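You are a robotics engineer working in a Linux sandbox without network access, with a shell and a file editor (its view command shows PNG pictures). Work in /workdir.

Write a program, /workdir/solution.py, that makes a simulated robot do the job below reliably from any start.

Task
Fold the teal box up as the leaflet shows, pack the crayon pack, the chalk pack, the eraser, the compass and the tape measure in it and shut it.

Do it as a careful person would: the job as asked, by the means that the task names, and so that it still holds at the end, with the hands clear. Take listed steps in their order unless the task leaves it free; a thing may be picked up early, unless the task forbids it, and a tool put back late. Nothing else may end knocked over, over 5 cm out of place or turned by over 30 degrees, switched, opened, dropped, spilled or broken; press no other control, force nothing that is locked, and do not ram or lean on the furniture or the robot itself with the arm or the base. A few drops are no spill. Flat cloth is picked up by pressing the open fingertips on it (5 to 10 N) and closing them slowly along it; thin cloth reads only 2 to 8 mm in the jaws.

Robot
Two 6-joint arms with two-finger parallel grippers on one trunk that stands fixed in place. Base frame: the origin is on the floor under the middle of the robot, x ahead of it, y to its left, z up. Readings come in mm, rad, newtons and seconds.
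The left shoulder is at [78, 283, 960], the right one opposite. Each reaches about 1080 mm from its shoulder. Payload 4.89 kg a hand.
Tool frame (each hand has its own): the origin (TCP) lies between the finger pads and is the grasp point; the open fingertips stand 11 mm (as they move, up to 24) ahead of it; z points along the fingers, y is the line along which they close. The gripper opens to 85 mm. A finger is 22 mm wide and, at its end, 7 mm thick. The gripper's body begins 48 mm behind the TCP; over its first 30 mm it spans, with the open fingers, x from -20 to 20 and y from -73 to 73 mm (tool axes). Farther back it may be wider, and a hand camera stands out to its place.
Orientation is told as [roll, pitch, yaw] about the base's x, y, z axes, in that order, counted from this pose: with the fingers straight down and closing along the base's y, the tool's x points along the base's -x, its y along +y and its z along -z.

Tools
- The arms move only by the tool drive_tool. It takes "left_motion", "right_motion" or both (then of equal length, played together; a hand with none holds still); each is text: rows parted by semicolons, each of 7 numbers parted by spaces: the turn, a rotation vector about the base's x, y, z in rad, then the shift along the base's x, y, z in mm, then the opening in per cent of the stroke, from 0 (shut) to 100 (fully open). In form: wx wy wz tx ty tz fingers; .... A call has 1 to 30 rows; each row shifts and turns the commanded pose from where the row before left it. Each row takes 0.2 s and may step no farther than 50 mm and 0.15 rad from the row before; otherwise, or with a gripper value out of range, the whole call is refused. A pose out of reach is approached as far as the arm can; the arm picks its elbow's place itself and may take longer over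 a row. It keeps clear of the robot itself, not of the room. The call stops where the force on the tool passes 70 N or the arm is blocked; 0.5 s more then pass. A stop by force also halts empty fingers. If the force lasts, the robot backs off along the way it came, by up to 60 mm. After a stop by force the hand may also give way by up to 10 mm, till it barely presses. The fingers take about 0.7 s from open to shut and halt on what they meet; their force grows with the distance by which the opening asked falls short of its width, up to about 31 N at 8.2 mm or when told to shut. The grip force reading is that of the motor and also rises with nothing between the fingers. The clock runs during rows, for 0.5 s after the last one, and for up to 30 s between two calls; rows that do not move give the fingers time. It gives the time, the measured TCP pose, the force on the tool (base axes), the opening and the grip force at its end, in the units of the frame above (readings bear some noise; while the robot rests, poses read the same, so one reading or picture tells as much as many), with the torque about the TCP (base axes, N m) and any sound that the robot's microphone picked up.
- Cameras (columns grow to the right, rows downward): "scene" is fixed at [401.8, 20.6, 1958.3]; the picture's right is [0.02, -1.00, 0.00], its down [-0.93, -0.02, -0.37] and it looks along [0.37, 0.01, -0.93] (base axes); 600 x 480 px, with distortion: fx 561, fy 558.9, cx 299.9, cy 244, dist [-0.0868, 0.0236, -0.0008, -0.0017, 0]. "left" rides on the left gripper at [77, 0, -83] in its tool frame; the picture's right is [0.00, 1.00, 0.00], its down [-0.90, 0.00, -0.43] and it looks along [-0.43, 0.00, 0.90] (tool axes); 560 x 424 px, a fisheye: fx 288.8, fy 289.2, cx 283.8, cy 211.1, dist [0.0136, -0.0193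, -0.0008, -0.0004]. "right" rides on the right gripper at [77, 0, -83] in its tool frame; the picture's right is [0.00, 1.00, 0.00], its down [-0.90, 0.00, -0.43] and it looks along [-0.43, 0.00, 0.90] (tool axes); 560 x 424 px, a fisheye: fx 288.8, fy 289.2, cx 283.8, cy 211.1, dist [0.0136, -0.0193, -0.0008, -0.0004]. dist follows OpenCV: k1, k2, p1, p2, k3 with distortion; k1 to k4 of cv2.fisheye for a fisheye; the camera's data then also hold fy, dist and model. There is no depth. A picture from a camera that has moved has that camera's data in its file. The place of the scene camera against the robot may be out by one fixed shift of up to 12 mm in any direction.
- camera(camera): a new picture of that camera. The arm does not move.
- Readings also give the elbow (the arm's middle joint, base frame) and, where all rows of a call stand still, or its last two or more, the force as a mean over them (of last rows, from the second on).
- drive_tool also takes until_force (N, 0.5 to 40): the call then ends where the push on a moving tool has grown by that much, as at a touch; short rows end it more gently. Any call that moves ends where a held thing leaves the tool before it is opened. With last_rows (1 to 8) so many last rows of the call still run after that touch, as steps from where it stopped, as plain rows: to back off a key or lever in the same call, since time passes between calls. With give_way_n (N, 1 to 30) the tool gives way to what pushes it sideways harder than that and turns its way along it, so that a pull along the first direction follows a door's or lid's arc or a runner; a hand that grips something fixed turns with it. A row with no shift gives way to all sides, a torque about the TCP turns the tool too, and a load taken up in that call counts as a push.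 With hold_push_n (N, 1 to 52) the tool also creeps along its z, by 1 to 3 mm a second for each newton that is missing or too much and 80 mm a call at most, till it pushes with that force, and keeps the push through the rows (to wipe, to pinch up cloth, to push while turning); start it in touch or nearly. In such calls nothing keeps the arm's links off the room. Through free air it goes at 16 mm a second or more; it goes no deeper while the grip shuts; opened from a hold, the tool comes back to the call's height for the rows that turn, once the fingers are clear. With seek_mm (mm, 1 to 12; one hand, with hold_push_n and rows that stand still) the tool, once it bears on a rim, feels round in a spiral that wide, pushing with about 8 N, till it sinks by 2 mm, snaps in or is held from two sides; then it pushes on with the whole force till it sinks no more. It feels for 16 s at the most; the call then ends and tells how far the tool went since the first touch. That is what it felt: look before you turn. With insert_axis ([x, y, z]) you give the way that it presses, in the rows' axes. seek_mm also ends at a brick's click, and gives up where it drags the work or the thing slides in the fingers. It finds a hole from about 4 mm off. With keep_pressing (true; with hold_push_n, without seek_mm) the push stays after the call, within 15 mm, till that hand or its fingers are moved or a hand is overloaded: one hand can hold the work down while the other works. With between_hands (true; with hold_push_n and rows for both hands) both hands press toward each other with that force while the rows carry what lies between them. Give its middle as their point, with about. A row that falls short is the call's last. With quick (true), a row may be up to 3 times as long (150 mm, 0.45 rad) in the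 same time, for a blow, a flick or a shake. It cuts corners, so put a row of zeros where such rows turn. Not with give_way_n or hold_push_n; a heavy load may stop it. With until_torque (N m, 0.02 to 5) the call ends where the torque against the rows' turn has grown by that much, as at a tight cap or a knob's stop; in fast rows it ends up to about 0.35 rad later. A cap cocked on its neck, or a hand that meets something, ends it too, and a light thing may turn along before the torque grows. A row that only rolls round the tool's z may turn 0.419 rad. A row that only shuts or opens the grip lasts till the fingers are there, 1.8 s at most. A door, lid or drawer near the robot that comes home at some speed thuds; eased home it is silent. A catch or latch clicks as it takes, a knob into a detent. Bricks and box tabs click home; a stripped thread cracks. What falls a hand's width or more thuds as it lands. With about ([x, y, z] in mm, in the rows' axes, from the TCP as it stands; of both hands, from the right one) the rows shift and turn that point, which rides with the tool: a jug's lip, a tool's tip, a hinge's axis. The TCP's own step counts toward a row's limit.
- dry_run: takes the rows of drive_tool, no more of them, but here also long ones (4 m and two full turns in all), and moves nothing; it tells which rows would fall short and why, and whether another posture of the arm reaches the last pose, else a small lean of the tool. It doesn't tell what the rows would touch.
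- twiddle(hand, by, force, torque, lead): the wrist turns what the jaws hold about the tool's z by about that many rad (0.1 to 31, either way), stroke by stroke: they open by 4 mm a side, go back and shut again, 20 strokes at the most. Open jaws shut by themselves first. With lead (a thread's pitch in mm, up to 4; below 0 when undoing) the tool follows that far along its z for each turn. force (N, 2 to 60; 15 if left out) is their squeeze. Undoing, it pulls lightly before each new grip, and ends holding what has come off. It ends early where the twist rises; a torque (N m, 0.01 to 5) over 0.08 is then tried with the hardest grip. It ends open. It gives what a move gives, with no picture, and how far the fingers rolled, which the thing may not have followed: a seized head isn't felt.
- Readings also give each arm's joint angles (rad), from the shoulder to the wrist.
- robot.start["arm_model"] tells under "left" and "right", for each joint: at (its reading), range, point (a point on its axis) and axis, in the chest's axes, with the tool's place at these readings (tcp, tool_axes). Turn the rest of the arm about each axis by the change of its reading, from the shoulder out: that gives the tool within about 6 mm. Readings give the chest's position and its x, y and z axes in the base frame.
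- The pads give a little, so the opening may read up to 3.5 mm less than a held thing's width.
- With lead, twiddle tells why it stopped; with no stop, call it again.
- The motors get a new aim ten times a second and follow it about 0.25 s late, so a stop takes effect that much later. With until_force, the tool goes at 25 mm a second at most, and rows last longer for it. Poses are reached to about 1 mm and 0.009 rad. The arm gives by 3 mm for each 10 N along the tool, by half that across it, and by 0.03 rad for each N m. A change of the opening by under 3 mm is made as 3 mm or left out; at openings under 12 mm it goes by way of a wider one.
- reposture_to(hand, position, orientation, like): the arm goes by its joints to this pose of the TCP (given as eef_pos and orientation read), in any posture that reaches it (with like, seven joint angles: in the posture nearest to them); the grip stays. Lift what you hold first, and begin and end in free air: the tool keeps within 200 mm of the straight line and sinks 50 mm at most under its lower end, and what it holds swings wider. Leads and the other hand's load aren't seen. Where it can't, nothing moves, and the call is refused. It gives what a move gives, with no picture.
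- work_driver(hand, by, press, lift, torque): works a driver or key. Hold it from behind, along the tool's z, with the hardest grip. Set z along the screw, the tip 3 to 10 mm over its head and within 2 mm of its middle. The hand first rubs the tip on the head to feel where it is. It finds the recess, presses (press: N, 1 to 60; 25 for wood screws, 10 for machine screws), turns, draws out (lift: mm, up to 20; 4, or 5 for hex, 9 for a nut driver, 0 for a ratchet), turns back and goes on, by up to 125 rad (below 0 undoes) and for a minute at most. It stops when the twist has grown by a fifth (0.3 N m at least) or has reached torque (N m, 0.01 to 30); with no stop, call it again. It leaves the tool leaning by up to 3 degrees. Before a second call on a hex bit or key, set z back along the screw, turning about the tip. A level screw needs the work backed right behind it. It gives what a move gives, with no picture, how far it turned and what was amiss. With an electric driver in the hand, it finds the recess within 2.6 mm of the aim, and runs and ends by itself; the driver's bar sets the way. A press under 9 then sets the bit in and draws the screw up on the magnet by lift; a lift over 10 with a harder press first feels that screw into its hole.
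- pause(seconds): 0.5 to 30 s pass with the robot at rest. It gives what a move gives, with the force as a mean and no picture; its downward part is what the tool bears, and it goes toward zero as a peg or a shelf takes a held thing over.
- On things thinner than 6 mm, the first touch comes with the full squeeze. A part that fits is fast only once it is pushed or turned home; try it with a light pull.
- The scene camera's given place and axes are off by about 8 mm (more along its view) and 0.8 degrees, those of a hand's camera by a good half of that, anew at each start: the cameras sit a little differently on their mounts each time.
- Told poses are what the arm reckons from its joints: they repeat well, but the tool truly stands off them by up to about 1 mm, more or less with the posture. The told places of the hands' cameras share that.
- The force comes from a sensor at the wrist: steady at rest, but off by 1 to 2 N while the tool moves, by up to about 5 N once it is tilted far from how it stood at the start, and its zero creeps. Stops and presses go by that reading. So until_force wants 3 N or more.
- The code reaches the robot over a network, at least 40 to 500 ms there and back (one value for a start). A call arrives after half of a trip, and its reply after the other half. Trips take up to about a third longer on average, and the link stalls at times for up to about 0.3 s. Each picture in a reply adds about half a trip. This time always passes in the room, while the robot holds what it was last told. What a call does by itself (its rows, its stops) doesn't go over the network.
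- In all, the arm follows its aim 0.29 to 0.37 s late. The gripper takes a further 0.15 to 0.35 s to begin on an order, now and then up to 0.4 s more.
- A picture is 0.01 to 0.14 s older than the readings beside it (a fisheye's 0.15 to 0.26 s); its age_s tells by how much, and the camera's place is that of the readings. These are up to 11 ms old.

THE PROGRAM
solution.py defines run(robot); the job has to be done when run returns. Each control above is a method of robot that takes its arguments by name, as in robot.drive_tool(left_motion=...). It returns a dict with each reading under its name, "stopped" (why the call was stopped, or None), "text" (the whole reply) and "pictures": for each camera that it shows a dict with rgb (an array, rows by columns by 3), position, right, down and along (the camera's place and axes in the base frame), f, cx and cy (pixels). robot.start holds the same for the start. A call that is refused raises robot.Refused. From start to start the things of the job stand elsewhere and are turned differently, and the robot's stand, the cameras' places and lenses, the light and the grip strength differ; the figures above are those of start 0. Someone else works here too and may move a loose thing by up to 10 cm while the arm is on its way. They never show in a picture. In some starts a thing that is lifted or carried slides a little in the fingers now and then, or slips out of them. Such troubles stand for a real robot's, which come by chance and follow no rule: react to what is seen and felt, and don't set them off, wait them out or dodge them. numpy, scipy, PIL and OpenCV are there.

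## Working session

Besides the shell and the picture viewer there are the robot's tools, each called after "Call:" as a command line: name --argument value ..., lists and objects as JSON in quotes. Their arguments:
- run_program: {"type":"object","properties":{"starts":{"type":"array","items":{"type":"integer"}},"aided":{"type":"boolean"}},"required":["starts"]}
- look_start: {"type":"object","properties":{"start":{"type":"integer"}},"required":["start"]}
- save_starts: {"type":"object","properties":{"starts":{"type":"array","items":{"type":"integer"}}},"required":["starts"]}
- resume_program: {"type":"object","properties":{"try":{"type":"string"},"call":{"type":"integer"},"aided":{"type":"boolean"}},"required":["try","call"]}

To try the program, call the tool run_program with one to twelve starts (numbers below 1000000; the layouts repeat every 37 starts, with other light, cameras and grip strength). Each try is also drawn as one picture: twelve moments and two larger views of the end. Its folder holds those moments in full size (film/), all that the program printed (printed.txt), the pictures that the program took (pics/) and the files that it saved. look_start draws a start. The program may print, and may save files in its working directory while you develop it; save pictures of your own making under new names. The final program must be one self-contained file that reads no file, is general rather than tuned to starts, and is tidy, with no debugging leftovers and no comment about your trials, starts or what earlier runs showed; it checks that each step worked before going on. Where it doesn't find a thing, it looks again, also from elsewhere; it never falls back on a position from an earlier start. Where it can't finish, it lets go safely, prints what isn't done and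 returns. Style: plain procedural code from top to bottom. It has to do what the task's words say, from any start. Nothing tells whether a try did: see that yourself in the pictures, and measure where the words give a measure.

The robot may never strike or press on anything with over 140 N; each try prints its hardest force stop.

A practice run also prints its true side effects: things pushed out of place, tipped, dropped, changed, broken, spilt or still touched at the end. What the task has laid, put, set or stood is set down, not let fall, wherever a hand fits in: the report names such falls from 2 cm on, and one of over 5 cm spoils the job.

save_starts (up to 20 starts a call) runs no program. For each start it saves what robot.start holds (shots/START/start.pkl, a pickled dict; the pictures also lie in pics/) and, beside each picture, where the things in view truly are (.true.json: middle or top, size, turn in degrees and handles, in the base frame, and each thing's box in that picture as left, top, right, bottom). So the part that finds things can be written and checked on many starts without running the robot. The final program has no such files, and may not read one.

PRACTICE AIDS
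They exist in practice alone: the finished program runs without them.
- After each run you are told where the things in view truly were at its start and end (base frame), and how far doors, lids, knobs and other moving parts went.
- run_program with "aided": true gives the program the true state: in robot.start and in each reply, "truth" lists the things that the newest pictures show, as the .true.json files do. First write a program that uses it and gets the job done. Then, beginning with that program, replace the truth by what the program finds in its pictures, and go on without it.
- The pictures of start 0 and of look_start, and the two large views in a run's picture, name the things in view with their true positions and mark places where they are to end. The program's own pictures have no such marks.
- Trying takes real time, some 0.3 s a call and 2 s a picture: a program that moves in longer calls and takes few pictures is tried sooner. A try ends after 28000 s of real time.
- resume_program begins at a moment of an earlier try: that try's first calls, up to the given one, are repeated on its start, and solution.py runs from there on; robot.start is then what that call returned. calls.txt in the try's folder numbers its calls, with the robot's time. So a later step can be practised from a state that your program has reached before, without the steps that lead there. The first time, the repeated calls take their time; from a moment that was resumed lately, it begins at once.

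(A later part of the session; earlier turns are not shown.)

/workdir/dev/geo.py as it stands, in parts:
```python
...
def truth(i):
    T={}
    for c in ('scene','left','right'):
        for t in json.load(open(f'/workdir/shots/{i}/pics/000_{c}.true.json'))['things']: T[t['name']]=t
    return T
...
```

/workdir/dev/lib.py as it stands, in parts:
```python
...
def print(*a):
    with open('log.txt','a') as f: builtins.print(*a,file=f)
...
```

```bash
cd /workdir; cat dev/cam.py dev/geo.py | head -60; cat > dev/room.py <<'E'
import sys; sys.path.insert(0,'/workdir/dev')
from geo import truth
import numpy as np, cv2
N=['crayon pack','chalk pack','eraser','compass','tape measure']
half=np.array([(75,-181),(103,-133),(150,-133),(150,126),(138,175),(138,250),(81,306)],float)
out=np.vstack([half,half[::-1]*(-1,1)])
def rect(t):
    a=np.radians(t['yaw']); R=np.array([[np.cos(a),-np.sin(a)],[np.sin(a),np.cos(a)]])
    return np.array([(i,j) for i in (-.5,0,.5) for j in (-.5,0,.5)])*t['size'][:2]@R.T+t['centre'][:2]
def clear(c,a,pts):
    R=np.array([[np.cos(a),-np.sin(a)],[np.sin(a),np.cos(a)]]); P=(out@R.T+c).astype(np.float32)
    return min(-cv2.pointPolygonTest(P,(float(p[0]),float(p[1])),True) for p in pts)
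for i in range(37):
    T=truth(i); b=T['teal box']; c0=np.array(b['centre'][:2]); a0=np.radians(b['yaw']); m=1 if abs(a0)<1.6 else -1
    its={n:T[n] for n in N if n in T}; pts=np.vstack([rect(t) for t in its.values()])
    a1=0 if m>0 else np.pi; x=min(c0[0],765)
    res=[]
    for y in range(-130,21,30):
        c1=np.array([x,m*y]); res.append(min(clear(c0+(c1-c0)*t,a0+(a1-a0)*t,pts) for t in np.linspace(.3,1,8)))
    far=[(n[:4],int(np.hypot(t['centre'][0]-78,abs(t['centre'][1])-283))) for n,t in its.items() if np.hypot(t['centre'][0]-78,abs(t['centre'][1])-283)>860]
    print(i,c0.astype(int),int(b['yaw']),len(its),'c0 %d'%clear(c0,a0,pts),np.round(res).astype(int),''.join('L' if t['centre'][1]>c0[1] else 'R' for t in its.values()),far)
E
python3 dev/room.py
```

```text
import numpy as np, cv2
def project(pic, P):
    P=np.asarray(P,float); d=P-np.array(pic['position'])
    x=d@np.array(pic['right']); y=d@np.array(pic['down']); z=d@np.array(pic['along'])
    k=pic['dist']
    if pic['model']=='fisheye':
        r=np.hypot(x,y)+1e-9; th=np.arctan2(r,z); t2=th*th
        s=th*(1+t2*(k[0]+t2*(k[1]+t2*(k[2]+t2*k[3]))))/r
        u,v=x*s,y*s
    else:
        a,b=x/z,y/z; r2=a*a+b*b; s=1+r2*(k[0]+r2*(k[1]+r2*k[4]))
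        u=a*s+2*k[2]*a*b+k[3]*(r2+2*a*a); v=b*s+k[2]*(r2+2*b*b)+2*k[3]*a*b
    return np.stack([pic['cx']+pic['f']*u,pic['cy']+pic['fy']*v],-1)
def rect(pic,c,a,xr,yr,res,z=743):
    xs=np.arange(xr[0],xr[1],res); ys=np.arange(yr[0],yr[1],res)
    X,Y=np.meshgrid(xs,ys,indexing='ij')
    P=np.stack([c[0]+X*np.cos(a)-Y*np.sin(a),c[1]+X*np.sin(a)+Y*np.cos(a),np.full_like(X,z)],-1)
    uv=project(pic,P).astype(np.float32)
    return cv2.remap(pic['rgb'],uv[...,0],uv[...,1],cv2.INTER_CUBIC)
import json,pickle,numpy as np,collections
def truth(i):
    T={}
    for c in ('scene','left','right'):
        for t in json.load(open(f'/workdir/shots/{i}/pics/000_{c}.true.json'))['things']: T[t['name']]=t
    return T
if __name__=='__main__':
    acc=collections.defaultdict(lambda:collections.defaultdict(list))
    for i in range(37):
        T=truth(i); b=T['teal box inside']; 
        a=np.radians(b['yaw'])
        c=np.array(b['top'][:2])
        if 'teal box lid flap' in T:
            d=np.array(T['teal box lid flap']['centre'][:2])-c; a=np.arctan2(d[1],d[0])-np.pi/2
        R=np.array([[np.cos(a),np.sin(a)],[-np.sin(a),np.cos(a)]])
        for n,t in T.items():
            if n.startswith('teal'):
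                for k in ('centre','pivot'):
                    if k in t: acc[n][k].append(np.r_[R@(np.array(t[k][:2])-c),t[k][2]])
                if 'handles' in t: acc[n]['h'].append(np.r_[R@(np.array(t['handles'][0][:2])-c),0])
                if 'axis' in t: acc[n]['axis'].append(np.r_[R@np.array(t['axis'][:2]),0]); acc[n]['so'].append(t['shut_open'])
    for n in acc:
        print(n,len(acc[n]['centre']),{k:np.round(np.median(v,0),1).tolist() for k,v in acc[n].items() if len(v)})
    print(truth(1))
0 [842  27] 31 5 c0 32 [-41 -15  -2  19  31  12] LLRRR [('cray', 877), ('comp', 865)]
1 [757 161] 167 5 c0 54 [ 19  -4 -34 -62 -80 -84] LLRRR []
2 [ 796 -122] -6 5 c0 8 [ -1  14  -1 -27 -49 -65] LLRRR []
3 [812 -67] 0 5 c0 48 [-14  16  46  40  13 -17] LLRRR [('tape', 894)]
4 [782  26] -7 5 c0 43 [-44 -14  16  46  53  44] LLRRR []
5 [760 -59] 6 5 c0 28 [-14   1  16  17  -4 -26] LLRRR []
6 [793 -40] 23 5 c0 27 [-52 -22   8  36  45  54] LLRRR [('cray', 886), ('comp', 879)]
7 [772  40] -3 5 c0 34 [-130 -106  -76  -46  -16   14] LLRRR []
8 [794  39] -5 5 c0 39 [-119  -89  -59  -29    1   31] LLRRR []
9 [775  50] 7 5 c0 31 [-90 -67 -43 -13  16  40] LLRRR []
10 [833  74] 21 5 c0 39 [-102  -87  -72  -50  -34  -18] LLRRR []
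11 [760 -20] -9 5 c0 33 [-40 -18   3  23  36  15] LLRRR []
12 [758 -63] -2 5 c0 30 [-15   1  25   7 -23 -53] LLRRR []
13 [802 -86] -15 5 c0 22 [ 14  24  14 -15 -42 -63] LLRRR [('comp', 903)]
14 [767 144] -9 5 c0 39 [-138 -133 -118  -99  -70  -40] LLRRR []
15 [772 -36] 18 5 c0 21 [-44 -15  12  28   4 -26] LLRRR []
16 [803 -35] 0 5 c0 46 [ 39  55  47  28   5 -19] LLRRR []
17 [ 825 -159] 18 5 c0 -1 [ 16   9 -21 -48 -70 -74] LLRRR [('tape', 878)]
18 [818 -98] 3 5 c0 14 [  9  24  18   9   4 -11] LLRRR [('chal', 873)]
19 [792 -95] 18 5 c0 28 [ 22  12 -13 -38 -60 -74] LLRRR [('eras', 880)]
20 [773   2] 6 5 c0 10 [-49 -34 -13  15  12 -13] LLRRR []
21 [806 -56] 18 5 c0 38 [-24  -4  26  48  50  28] LLRRR [('eras', 872)]
22 [753  11] 3 5 c0 49 [-92 -62 -32  -2  28  38] LLRRR []
23 [810   6] 1 5 c0 36 [-58 -36 -21   5  30  41] LLRRR []
24 [758 -58] 17 5 c0 20 [-47 -17  13  29   6 -24] LLRRR []
25 [801 -75] -9 5 c0 13 [ 16   7  -7 -36 -63 -92] LLRRR []
26 [759 -25] -1 5 c0 32 [-28   2  32  37  18 -12] LLRRR []
27 [758 -26] 5 5 c0 54 [-51 -22   8  38  54  24] LLRRR []
28 [788 -39] 24 5 c0 43 [-20  -6  13  38  19  -2] LLRRR [('tape', 869)]
29 [ 806 -138] 6 5 c0 24 [ 28  37  39  17  -4 -26] LLRRR []
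30 [814  27] -9 5 c0 20 [-84 -58 -40 -15   5  25] LLRRR [('cray', 874), ('comp', 867)]
31 [784 133] 21 5 c0 33 [-142 -134 -122 -103  -74  -44] LLRRR []
32 [764 -13] 16 5 c0 26 [-25 -10  15  19  -2 -28] LLRRR []
33 [750  15] 18 5 c0 61 [-34 -25  -5  20  42  49] LLRRR []
34 [789  53] 1 5 c0 31 [-84 -68 -38  -8  19  35] LLRRR []
35 [828 -48] 29 5 c0 27 [-55 -25   3   4 -17 -39] LLRRR []
36 [750 -34] 6 5 c0 20 [-50 -20   7  22  16 -14] LLRRR []
```

```bash
cd /workdir; ls; ls dev; cat dev/lib.py; cat dev/cam.py
```

```text
dev
pics
runs
shots
solution.py
start0
v
__pycache__
avg.py
cam.py
edge.py
geo.py
kin.py
l
lib.py
mont.py
room.py
st.py
top.py
zoom.py
import numpy as np, cv2, time
from scipy.spatial.transform import Rotation as Rot
np.set_printoptions(precision=1,suppress=True,linewidth=200)
R0=np.diag([-1.,1,-1]); D=np.pi/180
H=('left','right')
class G: pass
g=G()
import builtins
def print(*a):
    with open('log.txt','a') as f: builtins.print(*a,file=f)
def init(robot):
    g.robot=robot; g.r=robot.start; g.cmd={h:pose(h) for h in H}
    g.grip={h:(0 if g.r[h+'_opening']<6 and g.r[h+'_gripper_force']>10 else min(100,g.r[h+'_opening']/.85)) for h in H}
    g.T={}; upd(robot.start)
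def upd(r):
    t=r.get('truth')
    if t:
        if isinstance(t,dict): t=t['things']
        g.now={x['name']:x for x in t}
        for x in t: g.T[x['name']]=x
def pose(h):
    r=g.r; return np.array(r[h+'_eef_pos']), Rot.from_euler('xyz',r[h+'_orientation']).as_matrix()@R0
def force(h): return np.array(g.r[h+'_ft_force'])
def angles():
    return ' '.join(f"{n[9:].replace('left','L').replace('right','R').replace(' ','')}={t['now']:.0f}" for n,t in sorted(g.now.items()) if 'now' in t and abs(t['now'])>0.5)
def boxtxt():
    b=g.now.get('teal box'); return f"box {b['centre']} {b['yaw']} t{b['tilt']}" if b else ''
def cam(c):
    r=g.robot.camera(camera=c); upd(r); return r['pictures'][c]
def tiplen(gp):
    o=gp*.85
    return float(np.interp(o,[0,20,40,60,85],[24.5,24,22,18.5,11]))
def steps(h,way,mm,rad):
    p,R=g.cmd[h]; gp=g.grip[h]; out=[]
    for w in way:
        p1,R1=w[0],w[1]; gp=w[2] if len(w)>2 and w[2] is not None else gp
        out.append((np.asarray(p1,float)-p,Rot.from_matrix(R1@R.T).as_rotvec(),gp)); p,R=np.asarray(p1,float),R1
    return out
def move(ways,mm=45,rad=.14,tag="",sync=True,**kw):
    S={h:steps(h,w,mm,rad) for h,w in ways.items()}
    n=len(next(iter(S.values()))); rows={h:[] for h in S}
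    for i in range(n):
        k=int(max(max(np.linalg.norm(S[h][i][0])/mm,np.linalg.norm(S[h][i][1])/rad) for h in S)-1e-6)+1
        for h in S:
            d,w,gp=S[h][i]; rows[h]+=[np.r_[w/k,d/k,gp]]*k
    N=len(next(iter(rows.values()))); ok=True
    for a in range(0,N,30):
        r=g.robot.drive_tool(**{h+'_motion':';'.join(' '.join(f'{x:.5f}' for x in row) for row in rows[h][a:a+30]) for h in rows},**kw)
        g.r=r; upd(r)
        short=[l for l in r['text'].split('\n') if not l.startswith(('left_','right_','chest','clock','left joints','right joints'))]
        for h in rows:
            for row in rows[h][a:a+30]:
                p,R=g.cmd[h]; g.cmd[h]=(p+row[3:6],Rot.from_rotvec(row[:3]).as_matrix()@R); g.grip[h]=row[6]
        if r['stopped'] or any('out of reach' in s for s in short):
            for h in rows: g.cmd[h]=pose(h)
            ok=False; break
    for h in rows:
        if np.linalg.norm(pose(h)[0]-g.cmd[h][0])>3 and np.linalg.norm(force(h))<3 and sync: g.cmd[h]=(pose(h)[0],g.cmd[h][1])
    if 'hold_push_n' in kw or 'give_way_n' in kw:
        for h in rows: g.cmd[h]=pose(h)
    if tag is not None:
        print(f"[{g.r['clock']:.0f}] {tag}",*[f"{h[0]}: p{tobox(pose(h)[0])} e{pose(h)[0]-g.cmd[h][0]} F{g.B[:3,:3].T@force(h)} o{g.r[h+'_opening']}" for h in ways],angles(),boxtxt(),*[x[:110].replace('the force on the tool changed by as much as was asked; the commanded pose now lies on the row','UF')[:90] for x in short])
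    return ok
def setbox(c,yaw):
    g.B=np.eye(4); g.B[:3,:3]=Rot.from_euler('z',yaw).as_matrix(); g.B[:3,3]=[c[0],c[1],740]
def box_from_truth():
    T=g.T; b=T['teal box inside']; c=np.array(b['top'][:2]); a=b['yaw']*D
    ref={'teal box lid flap':(0,266),'teal box lid':(0,123),'teal box inner wall':(0,-133),'teal box left lid wing':(-97,194.7),'teal box right lid wing':(97,194.7),'teal box left back ear':(-126.2,71.6),'teal box right back ear':(126.2,71.6),'teal box left front ear':(-126.2,-75),'teal box right front ear':(126.2,-75),'teal box back wall':(0,75),'teal box front wall':(0,-78.2),'teal box wall top':(0,-126.2),'teal box left side':(-101.3,-1.7),'teal box right side':(101.3,-1.7)}
    A=[(0,0),(0,-1.6)];Bq=[c,T['teal box']['centre'][:2]]
    for n,v in ref.items():
        if n in T and abs(T[n]['pivot'][2]-741.2)<1: A.append(v);Bq.append(T[n]['pivot'][:2])
    A=np.array(A,float);Bq=np.array(Bq,float); a0=A-A.mean(0); b0=Bq-Bq.mean(0)
    if len(A)>3: a=np.arctan2((a0[:,0]*b0[:,1]-a0[:,1]*b0[:,0]).sum(),(a0*b0).sum())
    R=np.array([[np.cos(a),-np.sin(a)],[np.sin(a),np.cos(a)]]); c=Bq.mean(0)-R@A.mean(0)
    setbox(c,a); print('box',c,a/D,len(A))
def tobox(p): return g.B[:3,:3].T@(np.asarray(p)-g.B[:3,3])
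def W(p): return g.B[:3,:3]@np.asarray(p,float)+g.B[:3,3]
def ori(yaw=0,lean=(0,0)):
    """box frame; yaw deg about own axis; lean: wrist leans toward (du,dv), length = degrees"""
    return g.B[:3,:3]@Rot.from_rotvec(np.array([-lean[1],lean[0],0])*D).as_matrix()@Rot.from_euler('z',yaw*D).as_matrix()@R0
def tip(p,R,gp=0,off=(0,0)):
    """pose that puts the tool point (off x, off y, tip) at box point p"""
    return (W(p)-R@np.array([off[0],off[1],tiplen(gp)]),R,gp)
def rel(h,d,gp=None):
    p,R=g.cmd[h]; return (p+g.B[:3,:3]@np.asarray(d,float),R,gp)
import numpy as np, cv2
def project(pic, P):
    P=np.asarray(P,float); d=P-np.array(pic['position'])
    x=d@np.array(pic['right']); y=d@np.array(pic['down']); z=d@np.array(pic['along'])
    k=pic['dist']
    if pic['model']=='fisheye':
        r=np.hypot(x,y)+1e-9; th=np.arctan2(r,z); t2=th*th
        s=th*(1+t2*(k[0]+t2*(k[1]+t2*(k[2]+t2*k[3]))))/r
        u,v=x*s,y*s
    else:
        a,b=x/z,y/z; r2=a*a+b*b; s=1+r2*(k[0]+r2*(k[1]+r2*k[4]))
        u=a*s+2*k[2]*a*b+k[3]*(r2+2*a*a); v=b*s+k[2]*(r2+2*b*b)+2*k[3]*a*b
    return np.stack([pic['cx']+pic['f']*u,pic['cy']+pic['fy']*v],-1)
def rect(pic,c,a,xr,yr,res,z=743):
    xs=np.arange(xr[0],xr[1],res); ys=np.arange(yr[0],yr[1],res)
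    X,Y=np.meshgrid(xs,ys,indexing='ij')
    P=np.stack([c[0]+X*np.cos(a)-Y*np.sin(a),c[1]+X*np.sin(a)+Y*np.cos(a),np.full_like(X,z)],-1)
    uv=project(pic,P).astype(np.float32)
    return cv2.remap(pic['rgb'],uv[...,0],uv[...,1],cv2.INTER_CUBIC)
```

```bash
cd /workdir; cat dev/st.py
```

```text
from lib import *
Z=np.array([0,0,1.]); U=np.array([1.,0,0]); V=np.array([0,1.,0])
L,R='left','right'
def lean(h,a,du=0,yaw=0): return ori(yaw,(du,a if h==L else -a))
def corner(p,Rm,dirs,gp=0):
    """pose with the shut fingertip reaching just to box point p along each of dirs (orthogonal)"""
    Rb=g.B[:3,:3].T@Rm; p=np.array(p,float)
    for n in dirs:
        n=np.asarray(n,float); p=p-n*(11*abs(n@Rb[:,0])+6*abs(n@Rb[:,1]))
    return tip(p,Rm,gp)
def up(h,z=110):
    p,Rm=g.cmd[h]; p=p.copy(); p[2]=max(p[2],740+z); return (p,Rm)
def hold(h,u,v,F=45,a=30,du=0):
    Rm=lean(h,a,du)
    move({h:[up(h),corner((u,v,90),Rm,[-Z]),corner((u,v,5),Rm,[-Z])]},tag=None)
    move({h:[g.cmd[h]]*6},hold_push_n=F,keep_pressing=True,insert_axis=[0,0,-1],tag='hold')
def wait(s):
    if s>=.5: g.r=g.robot.pause(seconds=s); upd(g.r)
def arcpt(H0,out,Lp,th,Rm,pre=0,h=7):
    c,s=np.cos(th*D),np.sin(th*D)
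    if th<=60: a,z=Lp*c+1.5*s-pre,max(.5,1.5+Lp*s-1.5*c-h)
    else: r=Lp-8; a,z=r*c+1.5*s+max(0,c)*8,1.5+r*s-1.5*c
    return corner(H0+out*a+Z*z,Rm,[-out,-Z])
def crack(h,H0,out,Lp,Rm,F=22,th=33):
    H0=np.array(H0,float)
    move({h:[up(h),corner(H0+out*(Lp+5)+Z*80,Rm,[-out,-Z]),corner(H0+out*(Lp+5)+Z*4,Rm,[-out,-Z])]},tag=None)
    move({h:[rel(h,(0,0,-8))]},mm=2,until_force=4,tag='table')
    move({h:[rel(h,-out*5-Z*.7)]},tag=None)
    p0=g.cmd[h][0]; Bm=g.B[:3,:3]
    way=[g.cmd[h]]*5+[(p0+Bm@(-out*Lp*(1-np.cos(t*D))+Z*(Lp*np.sin(t*D)+2)),Rm) for t in np.linspace(th/6,th,6)]
    move({h:way},hold_push_n=F,insert_axis=list(Bm@-out),tag='crack')
    move({h:[rel(h,out*4-Z*5),corner(H0+out*(Lp+5)+Z*8,Rm,[-out,-Z]),corner(H0+out*(Lp+4)+Z*.5,Rm,[-out,-Z])]},tag='released')
def bend(h,H0,out,Lp,Rm,over,dwell,th0=8):
    H0=np.array(H0,float)
    ths=list(np.arange(th0,60,6))+list(np.linspace(60,over,9))
    move({h:[arcpt(H0,out,Lp,t,Rm,pre=3) for t in ths]},tag='bent')
    wait(dwell); print('  dwelt',angles(),force(h))
    move({h:[arcpt(H0,out,Lp,t,Rm) for t in np.linspace(over,65,5)]+[up(h,100)]*0},tag=None)
    move({h:[up(h,100)]},tag='free')
def ear(h,su,sv,over,dwell,Rm,z=26,r=42):
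    H0=np.array([su*101.3,-75 if sv<0 else 71.5,z])
    def at(t,rr=r):
        d=sv*V*np.cos(t*D)-su*U*np.sin(t*D); n=-sv*V*np.sin(t*D)-su*U*np.cos(t*D)
        return corner(H0+d*rr-n*1.5,Rm,[n])
    s=at(-48)
    move({h:[up(h),(s[0]+Z*70,Rm,0),s]},tag=None)
    move({h:[at(t) for t in np.linspace(-30,over,15)]},tag='ear')
    wait(dwell); print('  dwelt',angles())
    move({h:[at(t) for t in np.linspace(over,60,5)]},tag=None)
    move({h:[up(h,100)]},tag='free')
def drag(c,yaw):
    way={}; pts={R:(0,-40),L:(0,215)}
    for h in H:
        Rm=lean(h,20); way[h]=[up(h),corner((*pts[h],60),Rm,[-Z]),corner((*pts[h],6),Rm,[-Z]),corner((*pts[h],0),Rm,[-Z])]
    move(way,tag='dragdown')
    c0=g.B[:2,3].copy(); y0=np.arctan2(g.B[1,0],g.B[0,0]); way={h:[] for h in H}
    for t in np.linspace(0,1,13)[1:]:
        setbox(c0+(np.array(c)-c0)*t,y0+(yaw-y0)*t)
        for h in H: way[h].append(corner((*pts[h],0),lean(h,20),[-Z]))
    move(way,tag='dragged')
    move({h:[up(h,150)] for h in H},tag=None)
def relook():
    g.T={}; cam('scene'); box_from_truth()

def park(h,z=150):
    move({h:[up(h,z)]},tag=None)
    p,Rm=g.cmd[h]; v=330 if h==L else -230
    move({h:[tip((-20,v,z),lean(h,10))]},tag=None)

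def liftchain(h,H0,out,Lp,Rm,F=8,th=40):
    H0=np.array(H0,float)
    move({h:[up(h),corner(H0+out*(Lp+5)+Z*80,Rm,[-out,-Z]),corner(H0+out*(Lp+5)+Z*4,Rm,[-out,-Z])]},tag=None)
    move({h:[rel(h,(0,0,-8))]},mm=2,until_force=4,tag='table')
    move({h:[rel(h,-out*4-Z*.7)]},tag='at')
    p0=g.cmd[h][0]; Bm=g.B[:3,:3]
    way=[g.cmd[h]]*5+[(p0+Bm@(-out*Lp*(1-np.cos(t*D))+Z*(Lp*np.sin(t*D))),Rm) for t in np.linspace(th/8,th,8)]
    move({h:way},hold_push_n=F,insert_axis=list(Bm@-out),tag='lift')
def jaw(pt,w,a,side=1,u=0,h=R):
    """pose with the tip edge of the pad on that side (+1: toward +v) at (v,z); opening w, wrist leaning a toward -v"""
    Rm=ori(0,(0,-a)); return tip((u,pt[0],pt[1]),Rm,w/.85,off=(0,side*w/2))
def liftchain(h,H0,out,Lp,Rm,F=11,th=42,n=8,trace=False):
    H0=np.array(H0,float); Bm=g.B[:3,:3]
    move({h:[up(h),corner(H0+out*(Lp+6)+Z*80,Rm,[-out,-Z]),corner(H0+out*(Lp+6)+Z*5,Rm,[-out,-Z]),corner(H0+out*(Lp+6)-Z*.3,Rm,[-out,-Z]),corner(H0+out*(Lp-2)-Z*.3,Rm,[-out,-Z])]},tag='at',sync=False)
    for k in range(4):
        f=force(h)@(Bm@out)
        if f>F-2: break
        move({h:[rel(h,-out*min(4,(F-f)/2))]},tag='more',sync=False)
    p0=g.cmd[h][0]
    way=[(p0+Bm@(-out*Lp*(1-np.cos(t*D))+Z*(Lp*np.sin(t*D))),Rm) for t in np.linspace(th/n,th,n)]
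    if trace:
        for w in way: move({h:[w]},tag='lift',sync=False)
    else: move({h:way},tag='lift',sync=False)
def crack2(h,H0,out,Lp,Rm,F=20,th=48,n=8,trace=False):
    H0=np.array(H0,float); Bm=g.B[:3,:3]
    move({h:[up(h),corner(H0+out*(Lp+6)+Z*80,Rm,[-out,-Z]),corner(H0+out*(Lp+6)+Z*5,Rm,[-out,-Z]),*[corner(H0+out*(Lp+6)-Z*.8,Rm,[-out,-Z])]*4,corner(H0+out*(Lp)-Z*.8,Rm,[-out,-Z]),corner(H0+out*(Lp-7)-Z*.8,Rm,[-out,-Z])]},tag='at',sync=False)
    for k in range(4):
        f=force(h)@(Bm@out)
        if f>F-3: break
        move({h:[rel(h,-out*min(5,(F-f)/2))]},tag='more',sync=False)
    p0=g.cmd[h][0]; r=Lp-F/2.9
    way=[(p0+Bm@(-out*r*(1-np.cos(t*D))+Z*(r*np.sin(t*D))),Rm) for t in np.linspace(th/n,th,n)]
    if trace:
        for w in way: move({h:[w]},tag='crack',sync=False)
    else: move({h:way},tag='crack',sync=False)
    move({h:[rel(h,(out*np.cos(th*D)+Z*np.sin(th*D))*14),corner(H0+out*(Lp+8)+Z*30,Rm,[-out,-Z]),corner(H0+out*(Lp+6)+Z*.5,Rm,[-out,-Z])]},tag='released')

def front_up():
    Rm=ori(90); H0=np.array((0,-78.2,0)); out=-V; h=R
    crack2(R,(0,-133,0),out,45,Rm,F=20,th=55)
    move({h:[corner(H0+out*(98*np.cos(t*D)-3)+Z*(98*np.sin(t*D)-9),Rm,[V,-Z]) for t in (8,14,20,27,34,41,48,55)]+[corner((0,v,z),Rm,[V,-Z]) for v,z in ((-120,76),(-100,79),(-82,80))]},tag='up')
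    move({R:[jaw((-84,78),0,25)]},tag='turned')
def nudge(h,su,Rm,th=89):
    n=-su*U; a=101.3+1.5+40*np.cos(th*D)
    move({h:[up(h),corner((su*120,-5,100),Rm,[n,-Z]),corner((su*120,-5,36),Rm,[n,-Z]),corner((su*110,-5,36),Rm,[n,-Z]),*[corner((su*(a-.5),-5,36),Rm,[n,-Z])]*3]},tag='nudge')
    move({h:[corner((su*115,-5,36),Rm,[n,-Z]),up(h)]},tag='nudged')
def topcrease(trace=True):
    Rm=lean(R,25)
    def at(t,e,r,pre):
        f=(t+e)*D; n=np.array([0,np.cos(f),-np.sin(f)])
        P=np.array([0,-78+6.8*np.sin(t*D)+r*np.sin(f),49.5+6.8*np.cos(t*D)+r*np.cos(f)])
        return corner(P+n*(pre-1.5),Rm,[n])
    move({R:[corner((0,-92,68),Rm,[V])]},tag='low')
    for t,e,pre in ((0,20,0),(10,25,3),(20,28,5),(35,28,6),(50,28,6),(65,28,6),(80,25,7),(90,20,7)):
        move({R:[at(t,e,13,pre)]},tag=f'top{t}',sync=False)
    wait(2)
def say():
    t=g.r['text'].split('chest axes')[-1].split(']]')[-1].strip()
    if t: print('   ',t[:200])
def roll():
    move({R:[jaw((-62,58),0,20),jaw((-56,66),0,10),jaw((-54,67),0,0)]},tag='slid')
    move({R:[jaw((-54,67),w,0) for w in (15,30,45,60,60,60)]},tag='opened')
    move({R:[jaw((-50,66),60,12),jaw((-44,63),56,25)]},tag='tilted')
    for v,z,w,a in ((-39,52,47,25),(-40,42,44,24),(-43,33,40,22),(-48,26,34,18),(-55,21,26,12),(-62,18,18,5)):
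        move({R:[jaw((v,z),w,a)]},tag=f'roll{v},{z}',sync=False); say()
    cam('right'); cam('left')
    p=jaw((-79.7,17),13,0,-1)
    move({R:[p]*2},tag='13'); say()
    p=jaw((-79.7,17),9,0,-1)
    move({R:[(p[0],p[1],0)]*4},tag='pinch'); say()
def go(ways,tag,**kw):
    for k in range(3):
        if move(ways,tag=None,sync=False,**kw) or 'left the tool' not in str(g.r['stopped']): break
        ways={h:w[-1:] for h,w in ways.items()}
    h=next(iter(ways))
    print(f"[{g.r['clock']:.0f}] {tag} p{tobox(pose(h)[0])} F{g.B[:3,:3].T@force(h)} o{g.r[h+'_opening']}",angles(),boxtxt(),'x%d'%k if k else '',g.r['stopped'] or '')
    t=g.r['text'].split('chest axes')[-1].split(']]')[-1].strip()
    if t and not g.r['stopped']: print('   ',t[:200])
def rollpt(f,r,gap=.3,dz=0):
    a=float(np.interp(f,[110,174],[25,0])); s,c=np.sin(f*D),np.cos(f*D)
    P=(-71.8+r*s-1.5*c,51.8+r*c+1.5*s+dz)
    return jaw(P,(P[0]+79.7+gap)/np.cos(a*D),a)
def rollpt(f,r,u=0,C=(-74,54.5),gap=.3):
    a=float(np.interp(f,[110,174],[25,0])); s,c=np.sin(f*D),np.cos(f*D)
    P=(C[0]+r*s-1.5*c,C[1]+r*c+1.5*s)
    return jaw(P,min(60,(P[0]+79.7+gap)/np.cos(a*D)),a,u=u)
def roll1(u):
    move({R:[jaw((-84,78),0,25,u=u)]},tag='along')
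    go({R:[jaw((-84,79),w,25,u=u) for w in (15,30,45,60,60)]},'opened')
    go({R:[jaw(p,60,25,u=u) for p in ((-78,80),(-65,81),(-55,77),(-47,70))]},'lean')
    for f,r in ((78,33),(92,33),(105,33),(118,33),(130,33),(142,33),(153,33),(164,33)):
        go({R:[rollpt(f,r,u)]*2},f'roll{f}')
    go({R:[jaw((-79.7,19),12.5,0,-1,u=u)]*3},'12.5')
def lidpt(a,b,s,n=0):
    """point s along the lid, n off its outer face; back wall at a, lid at b"""
    t=(a+b)*D
    return np.array([0,75+48*np.cos(a*D)+s*np.cos(t)+n*np.sin(t),1.5+48*np.sin(a*D)+s*np.sin(t)-n*np.cos(t)])
def lidnorm(a,b):
    t=(a+b)*D; return np.array([0,-np.sin(t),np.cos(t)])
def unhold(h):
    move({h:[rel(h,(0,0,15))]},tag=None); g.cmd[h]=(pose(h)[0],g.cmd[h][1])
def flapgrip(a,ln,gp,r=18):
    f=(90-ln)*D
    return tip(lidpt(a,0,143)+np.array([0,np.cos(f),np.sin(f)])*r,ori(0,(0,ln)),gp)
def straddle(b,a=88,lam=27,w=85,back=0):
    """left jaws open: rear finger behind the back wall, front finger on the lid"""
    Rm=ori(0,(0,lam)); v1=76.5+42*np.cos(a*D)+back; v2=v1-w*np.cos(lam*D)
    Hh=lidpt(a,b,0,1.5); z2=Hh[2]+(Hh[1]-v2)*np.tan((180-a-b)*D)
    return tip((0,v2,z2),Rm,w/.85,off=(0,-w/2))
def flappt(b,f,r,Rm,a=88,pre=0):
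    t=(a+b+f)*D; n=np.array([0,-np.sin(t),np.cos(t)])
    return corner(lidpt(a,b,143)+np.array([0,np.cos(t),np.sin(t)])*r+n*(pre-1.5),Rm,[n])
def straddle(b,a=88,w=85,z1=33,back=0):
    P1=np.array([76.5+(z1-1.5)/np.tan(a*D)+back,z1]); Hh=lidpt(a,b,0,1.5)[1:]; d=np.array([np.cos((a+b)*D),np.sin((a+b)*D)])
    q=Hh-P1; s=-q@d+np.sqrt((q@d)**2-q@q+w*w); P2=Hh+s*d
    Rm=ori(0,(0,np.arctan2(P2[1]-P1[1],P1[0]-P2[0])/D))
    return tip((0,*P2),Rm,w/.85,off=(0,-w/2))
def tuck(rho,psi,Rm,Hh=(77,49.5)):
    return tip((0,Hh[0]+rho*np.cos(psi*D),Hh[1]+rho*np.sin(psi*D)),Rm,0,off=(0,6.5))
```

```bash
cd /workdir; ls runs; for n in 021 025 031 032 033 039 040 042; do echo "=== $n"; cat runs/${n}_start3/solution.py; done
```

```text
003_start3
004_start3
005_start3
006_start3
007_start3
008_start3
009_start3
010_start3
011_start3
012_start3
013_start3
014_start3
015_start3
016_start3
017_start3
018_start3
019_start3
020_start3
021_start3
022_start3
023_start3
024_start3
025_start3
026_start3
027_start3
028_start3
029_start3
030_start3
031_start3
032_start3
033_start3
034_start3
035_start3
036_start3
037_start3
038_start3
039_start3
040_start3
041_start3
042_start3
=== 021
import sys; sys.path.insert(0,'/workdir/dev')
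from st import *
def run(robot):
    init(robot); setbox((758.5,-54),.34*D); relook()
    hold(L,-10,15)
    Rm=lean(R,25)
    crack2(R,(101.3,-15,0),U,49,Rm,F=22,th=50); 
    bend(R,(101.3,-15,0),U,49,Rm,160,10); relook()
    H0=np.array((-101.3,-15,0))
    move({R:[corner(H0-U*56+Z*80,Rm,[U,-Z]),corner(H0-U*56-Z*6,Rm,[U,-Z]),corner(H0-U*45-Z*6,Rm,[U,-Z])]},tag='near')
    bend(R,H0,-U,49,Rm,160,10,th0=15); relook()
    ear(R,-1,-1,140,1,lean(R,8)); ear(R,1,-1,140,1,lean(R,8)); relook()
    move({L:[up(L,150)]},tag=None)
    hold(R,0,-15,25); relook()
    ear(L,-1,1,155,3,lean(L,8)); ear(L,1,1,155,3,lean(L,8)); relook()
    move({R:[up(R,150),tip((0,-200,130),ori(90))]},tag=None)
    hold(L,0,45,30,a=35); relook()
    front_up()
    for v,z,w,a in ((-78,80,60,25),(-65,81,60,25),(-55,77,60,25),(-47,70,58,25),(-42,62,54,25),(-39,54,50,25),(-39,44,45,20),(-41,35,41,12),(-44,28,37,6),(-48,22,32,0)):
        move({R:[jaw((v,z),w,a)]},tag=f'roll{v},{z}')
    cam('right'); cam('left')
    for w in (26,20,14):
        move({R:[jaw((-79.7,20),w,0,-1)]},tag=f'close{w}')
    p=jaw((-79.7,20),9,0,-1)
    move({R:[(p[0],p[1],0)]*4},tag='pinch'); print(g.r['text'].split('chest axes')[-1])
    move({R:[(p[0],p[1],40)]*4},tag='open')
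    move({R:[up(R,150)]},tag='up')
    cam('right'); relook()
=== 025
import sys; sys.path.insert(0,'/workdir/dev')
from st import *
def run(robot):
    init(robot); setbox((760.8,-54.3),.4*D); relook()
    ear(R,-1,-1,157,3,lean(R,8)); ear(R,1,-1,157,3,lean(R,8)); relook()
    move({L:[up(L,150)]},tag=None)
    hold(R,0,-15,25); relook()
    ear(L,-1,1,150,2,lean(L,8)); ear(L,1,1,150,2,lean(L,8)); relook()
    move({R:[up(R,150),tip((0,-150,130),lean(R,25))]},tag=None)
    hold(L,0,45,30,a=35); relook()
    nudge(R,1,lean(R,25)); nudge(R,-1,lean(R,25))
    move({R:[tip((0,-200,130),ori(90))]},tag=None); relook()
    front_up()
    topcrease()
    move({R:[jaw((-66,66),0,25),jaw((-76,76),0,25),jaw((-86,82),0,25)]},tag='off'); relook()
=== 031
import sys; sys.path.insert(0,'/workdir/dev')
from st import *
def run(robot):
    init(robot); setbox((764.4,-52.6),.15*D); g.grip[R]=0
    roll1(55)
    cam('right')
    move({L:[rel(L,(0,0,15))]},tag=None); g.cmd[L]=(pose(L)[0],g.cmd[L][1])
    Rl=lean(L,22,-12)
    move({L:[up(L,110),corner((-78,-69,85),Rl,[-Z,V]),corner((-78,-69,60),Rl,[-Z,V])]},tag='over')
    cam('left')
    for z in (54,50,46,42,38):
        go({L:[corner((-78,-69,z),Rl,[-Z,V])]},f'press{z}')
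    cam('left');cam('right')
    go({R:[jaw((-79.7,19),9,0,-1,u=55)[:2]+(0,)]*3},'pinch'); print(force(L))
    for z in (35,32):
        go({L:[corner((-78,-69,z),Rl,[-Z,V])]},f'press{z}')
    go({R:[rel(R,(0,0,0),100)]*5},'open')
    go({L:[up(L,130)]},'up')
    move({R:[up(R,150)]},tag='up')
    cam('right'); relook()
=== 032
import sys; sys.path.insert(0,'/workdir/dev')
from st import *
def run(robot):
    init(robot); setbox((765.6,-54),.7*D); g.grip[L]=0; g.grip[R]=100
    pl=pose(L); g.cmd[L]=(pl[0]-Z*18,pl[1])
    for k in range(3):
        go({L:[rel(L,(0,0,-4))]},'more')
    for w in (30,16):
        go({R:[jaw((-75,19),w,0,0,u=55)]*3},f'close{w}')
    go({R:[jaw((-75,19),9,0,0,u=55)[:2]+(0,)]*3},'pinch'); print(force(L))
    go({R:[jaw((-75,19),20,0,0,u=55)]*3},'open20'); print(force(L))
    go({R:[jaw((-75,19),9,0,0,u=55)[:2]+(0,)]*3},'pinch'); print(force(L))
    go({R:[rel(R,(0,0,0),100)]*5},'open')
    go({L:[up(L,130)]},'up')
    move({R:[up(R,150)]},tag='up')
    cam('right'); relook()
=== 033
import sys; sys.path.insert(0,'/workdir/dev')
from st import *
def run(robot):
    init(robot); setbox((762,-63),2*D); g.grip[L]=0; g.grip[R]=100
    move({L:[up(L,150),tip((-20,330,150),lean(L,10))]},tag=None)
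    move({R:[tip((0,-100,150),lean(R,20),0)]},tag=None)
    relook()
    hold(R,0,160,40,35)
    Rl=lean(L,25)
    crack2(L,(97,212,0),U,41,Rl,F=20,th=50)
    bend(L,(97,212,0),U,41,Rl,165,8)
    crack2(L,(-97,212,0),-U,41,Rl,F=20,th=50)
    bend(L,(-97,212,0),-U,41,Rl,165,8)
    Rl=ori(-90); print('cam dir',g.B[:3,:3].T@Rl[:,0])
    crack2(L,(0,266,0),V,40,Rl,F=22,th=50)
    bend(L,(0,266,0),V,40,Rl,172,8)
    cam('left'); relook()
=== 039
import sys; sys.path.insert(0,'/workdir/dev')
from st import *
def run(robot):
    init(robot); setbox((765,-64),2*D); g.grip[L]=0; g.grip[R]=0
    relook()
    Rl=ori(-90); H0=np.array((0,266,0.))
    move({L:[arcpt(H0,V,40,t,Rl,pre=4,h=12) for t in list(np.arange(20,60,6))+[60,70,80,90]]},tag='flap')
    move({L:[arcpt(H0,V,40,t,Rl) for t in (75,60,45)]+[rel(L,(0,30,70))]},tag='free')
    Rl=lean(L,25); H0=np.array((-97,212,0.))
    move({L:[up(L,110),corner(H0-U*50+Z*90,Rl,[U,-Z]),*[corner(H0-U*50+Z*1,Rl,[U,-Z])]*3]},tag=None)
    ths=list(np.arange(20,60,6))+list(np.linspace(60,163,9))
    move({L:[arcpt(H0,-U,41,t,Rl,pre=4,h=12) for t in ths]},tag='bent'); wait(8)
    move({L:[arcpt(H0,-U,41,t,Rl) for t in np.linspace(160,65,5)]+[up(L,100)]},tag='free')
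    unhold(R); hold(R,0,15,35,20); relook()
    p=flapgrip(0,35,35)
    move({L:[up(L,110),(p[0]-p[1][:,2]*60,p[1],35),p,p]},tag='atflap')
    go({L:[flapgrip(0,35,0)]*4},'pinch')
    go({L:[flapgrip(a,35-a*.85,0) for a in (10,20,35,50,70)]},'lift'); wait(2)
    go({L:[flapgrip(a,35-a*.85,0) for a in (60,50,42)]},'lower')
    go({L:[rel(L,(0,0,0),gp) for gp in (10,20,30,40,50,60,60)]},'open')
    go({L:[rel(L,(0,0,60),60)]},'clear')
    Rl=lean(L,35)
    move({L:[tip((0,310,220),Rl),tip((0,300,80),Rl),tip((0,225,80),Rl)]},tag='behind')
    def at(a,b,s=125): return corner(lidpt(a,b,s,1.5),Rl,[lidnorm(a,b)])
    go({L:[at(a,0) for a in (40,50,60,70,80,88)]},'up')
    unhold(R); Rr=lean(R,30)
    move({R:[up(R,110),tip((0,-72,80),Rr),tip((0,-72,58),Rr)]},tag=None)
    move({R:[g.cmd[R]]*6},hold_push_n=20,keep_pressing=True,insert_axis=[0,0,-1],tag='hold')
    go({L:[at(90,b) for b in (15,30,42)]},'b42')
    cam('right'); cam('scene')
=== 040
import sys; sys.path.insert(0,'/workdir/dev')
from st import *
def run(robot):
    init(robot); setbox((764.6,-63),2*D); g.grip[L]=0; g.grip[R]=0
    Rl=lean(L,35)
    def at(a,b,s=125): return corner(lidpt(a,b,s,1.5),Rl,[lidnorm(a,b)])
    go({L:[at(a,0) for a in (80,70,60,50,40,33)]},'down')
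    unhold(R); Rr=lean(R,42)
    move({R:[up(R,110),tip((0,-71,80),Rr),tip((0,-71,59),Rr)]},tag=None)
    move({R:[g.cmd[R]]*6},hold_push_n=20,keep_pressing=True,insert_axis=[0,0,-1],tag='hold')
    go({L:[at(a,0) for a in (50,60,70,80,88)]+[at(90,b,s) for b,s in ((15,125),(30,115),(42,105),(50,100))]},'b50')
    p=straddle(52); tp=tobox(p[0]+p[1]@np.array([0,-42.5,11])); print(tp)
    go({L:[tip(tp,p[1],w/.85,off=(0,-w/2)) for w in (0,17,34,51,68,85,85)]},'straddle')
    go({L:[straddle(56)]},'b56')
    cam('right')
    move({R:[rel(R,(0,-10,12)),rel(R,(0,-60,40))]},tag='Roff'); g.cmd[R]=(pose(R)[0],g.cmd[R][1])
    go({R:[tip((0,-130,160),Rr),flappt(58,30,28,Rr)]},'near')
    for b,f,r in ((58,50,28),(58,70,28),(58,85,28),(60,100,28),(69,101,27),(77,103,19)):
        go({R:[flappt(b,f,r,Rr)],L:[straddle(b)]},f'b{b}f{f}'); print('   L',force(L))
    cam('right')
    move({R:[rel(R,(0,-15,5)),tip((0,-90,120),Rr)]},tag='Roff')
    go({R:[tip((0,-50,110),lean(R,30)),tip((0,-50,85),lean(R,30))]},'over')
    go({R:[tip((0,-52,35),lean(R,30))]},'press',until_force=18)
    go({L:[rel(L,(0,8,10)),rel(L,(0,60,80))]},'Loff')
    go({R:[rel(R,(0,0,12))]},'R+12')
    go({R:[rel(R,(0,-60,100))]},'Roff'); wait(20); print(angles())
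    cam('right'); cam('scene'); print(angles())
=== 042
import sys; sys.path.insert(0,'/workdir/dev')
from st import *
def run(robot):
    init(robot); setbox((765,-69),1.3*D); g.grip[L]=0; g.grip[R]=0
    Rr=lean(R,38); relook()
    st=lambda b,**k: straddle(b,z1=38,**k)
    p=st(48,back=5); tp=tobox(p[0]+p[1]@np.array([0,-42.5,11])); print(tp)
    go({L:[tip(tp,p[1],w/.85,off=(0,-w/2)) for w in (0,17,34,51,68,85,85)]},'straddle')
    go({L:[st(52,back=1)]},'b52')
    move({R:[rel(R,(0,-10,12)),rel(R,(0,-60,40))]},tag='Roff'); g.cmd[R]=(pose(R)[0],g.cmd[R][1])
    go({R:[tip((0,-130,170),Rr),tuck(178,138,Rr)]},'near')
    for b,rho,psi in ((55,172,148),(56,162,153),(57,150,156),(58,142,158),(59,135,159),(67,135,167),(75,135,175),(81,135,175.5)):
        go({R:[tuck(rho,psi,Rr)],L:[st(b)]},f'b{b} {rho}'); print('   L',force(L))
    cam('right')
    move({R:[rel(R,(0,-15,5)),tip((0,-90,120),Rr)]},tag='Roff')
    go({R:[tip((0,-50,110),lean(R,30)),tip((0,-50,85),lean(R,30))]},'over')
    go({R:[tip((0,-52,35),lean(R,30))]},'press',until_force=18)
    go({L:[rel(L,(0,8,10)),rel(L,(0,60,80))]},'Loff')
    go({R:[rel(R,(0,0,12))]},'R+12')
    go({R:[rel(R,(0,-60,100))]},'Roff'); wait(20); print(angles())
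    cam('right'); cam('scene'); print(angles())
```

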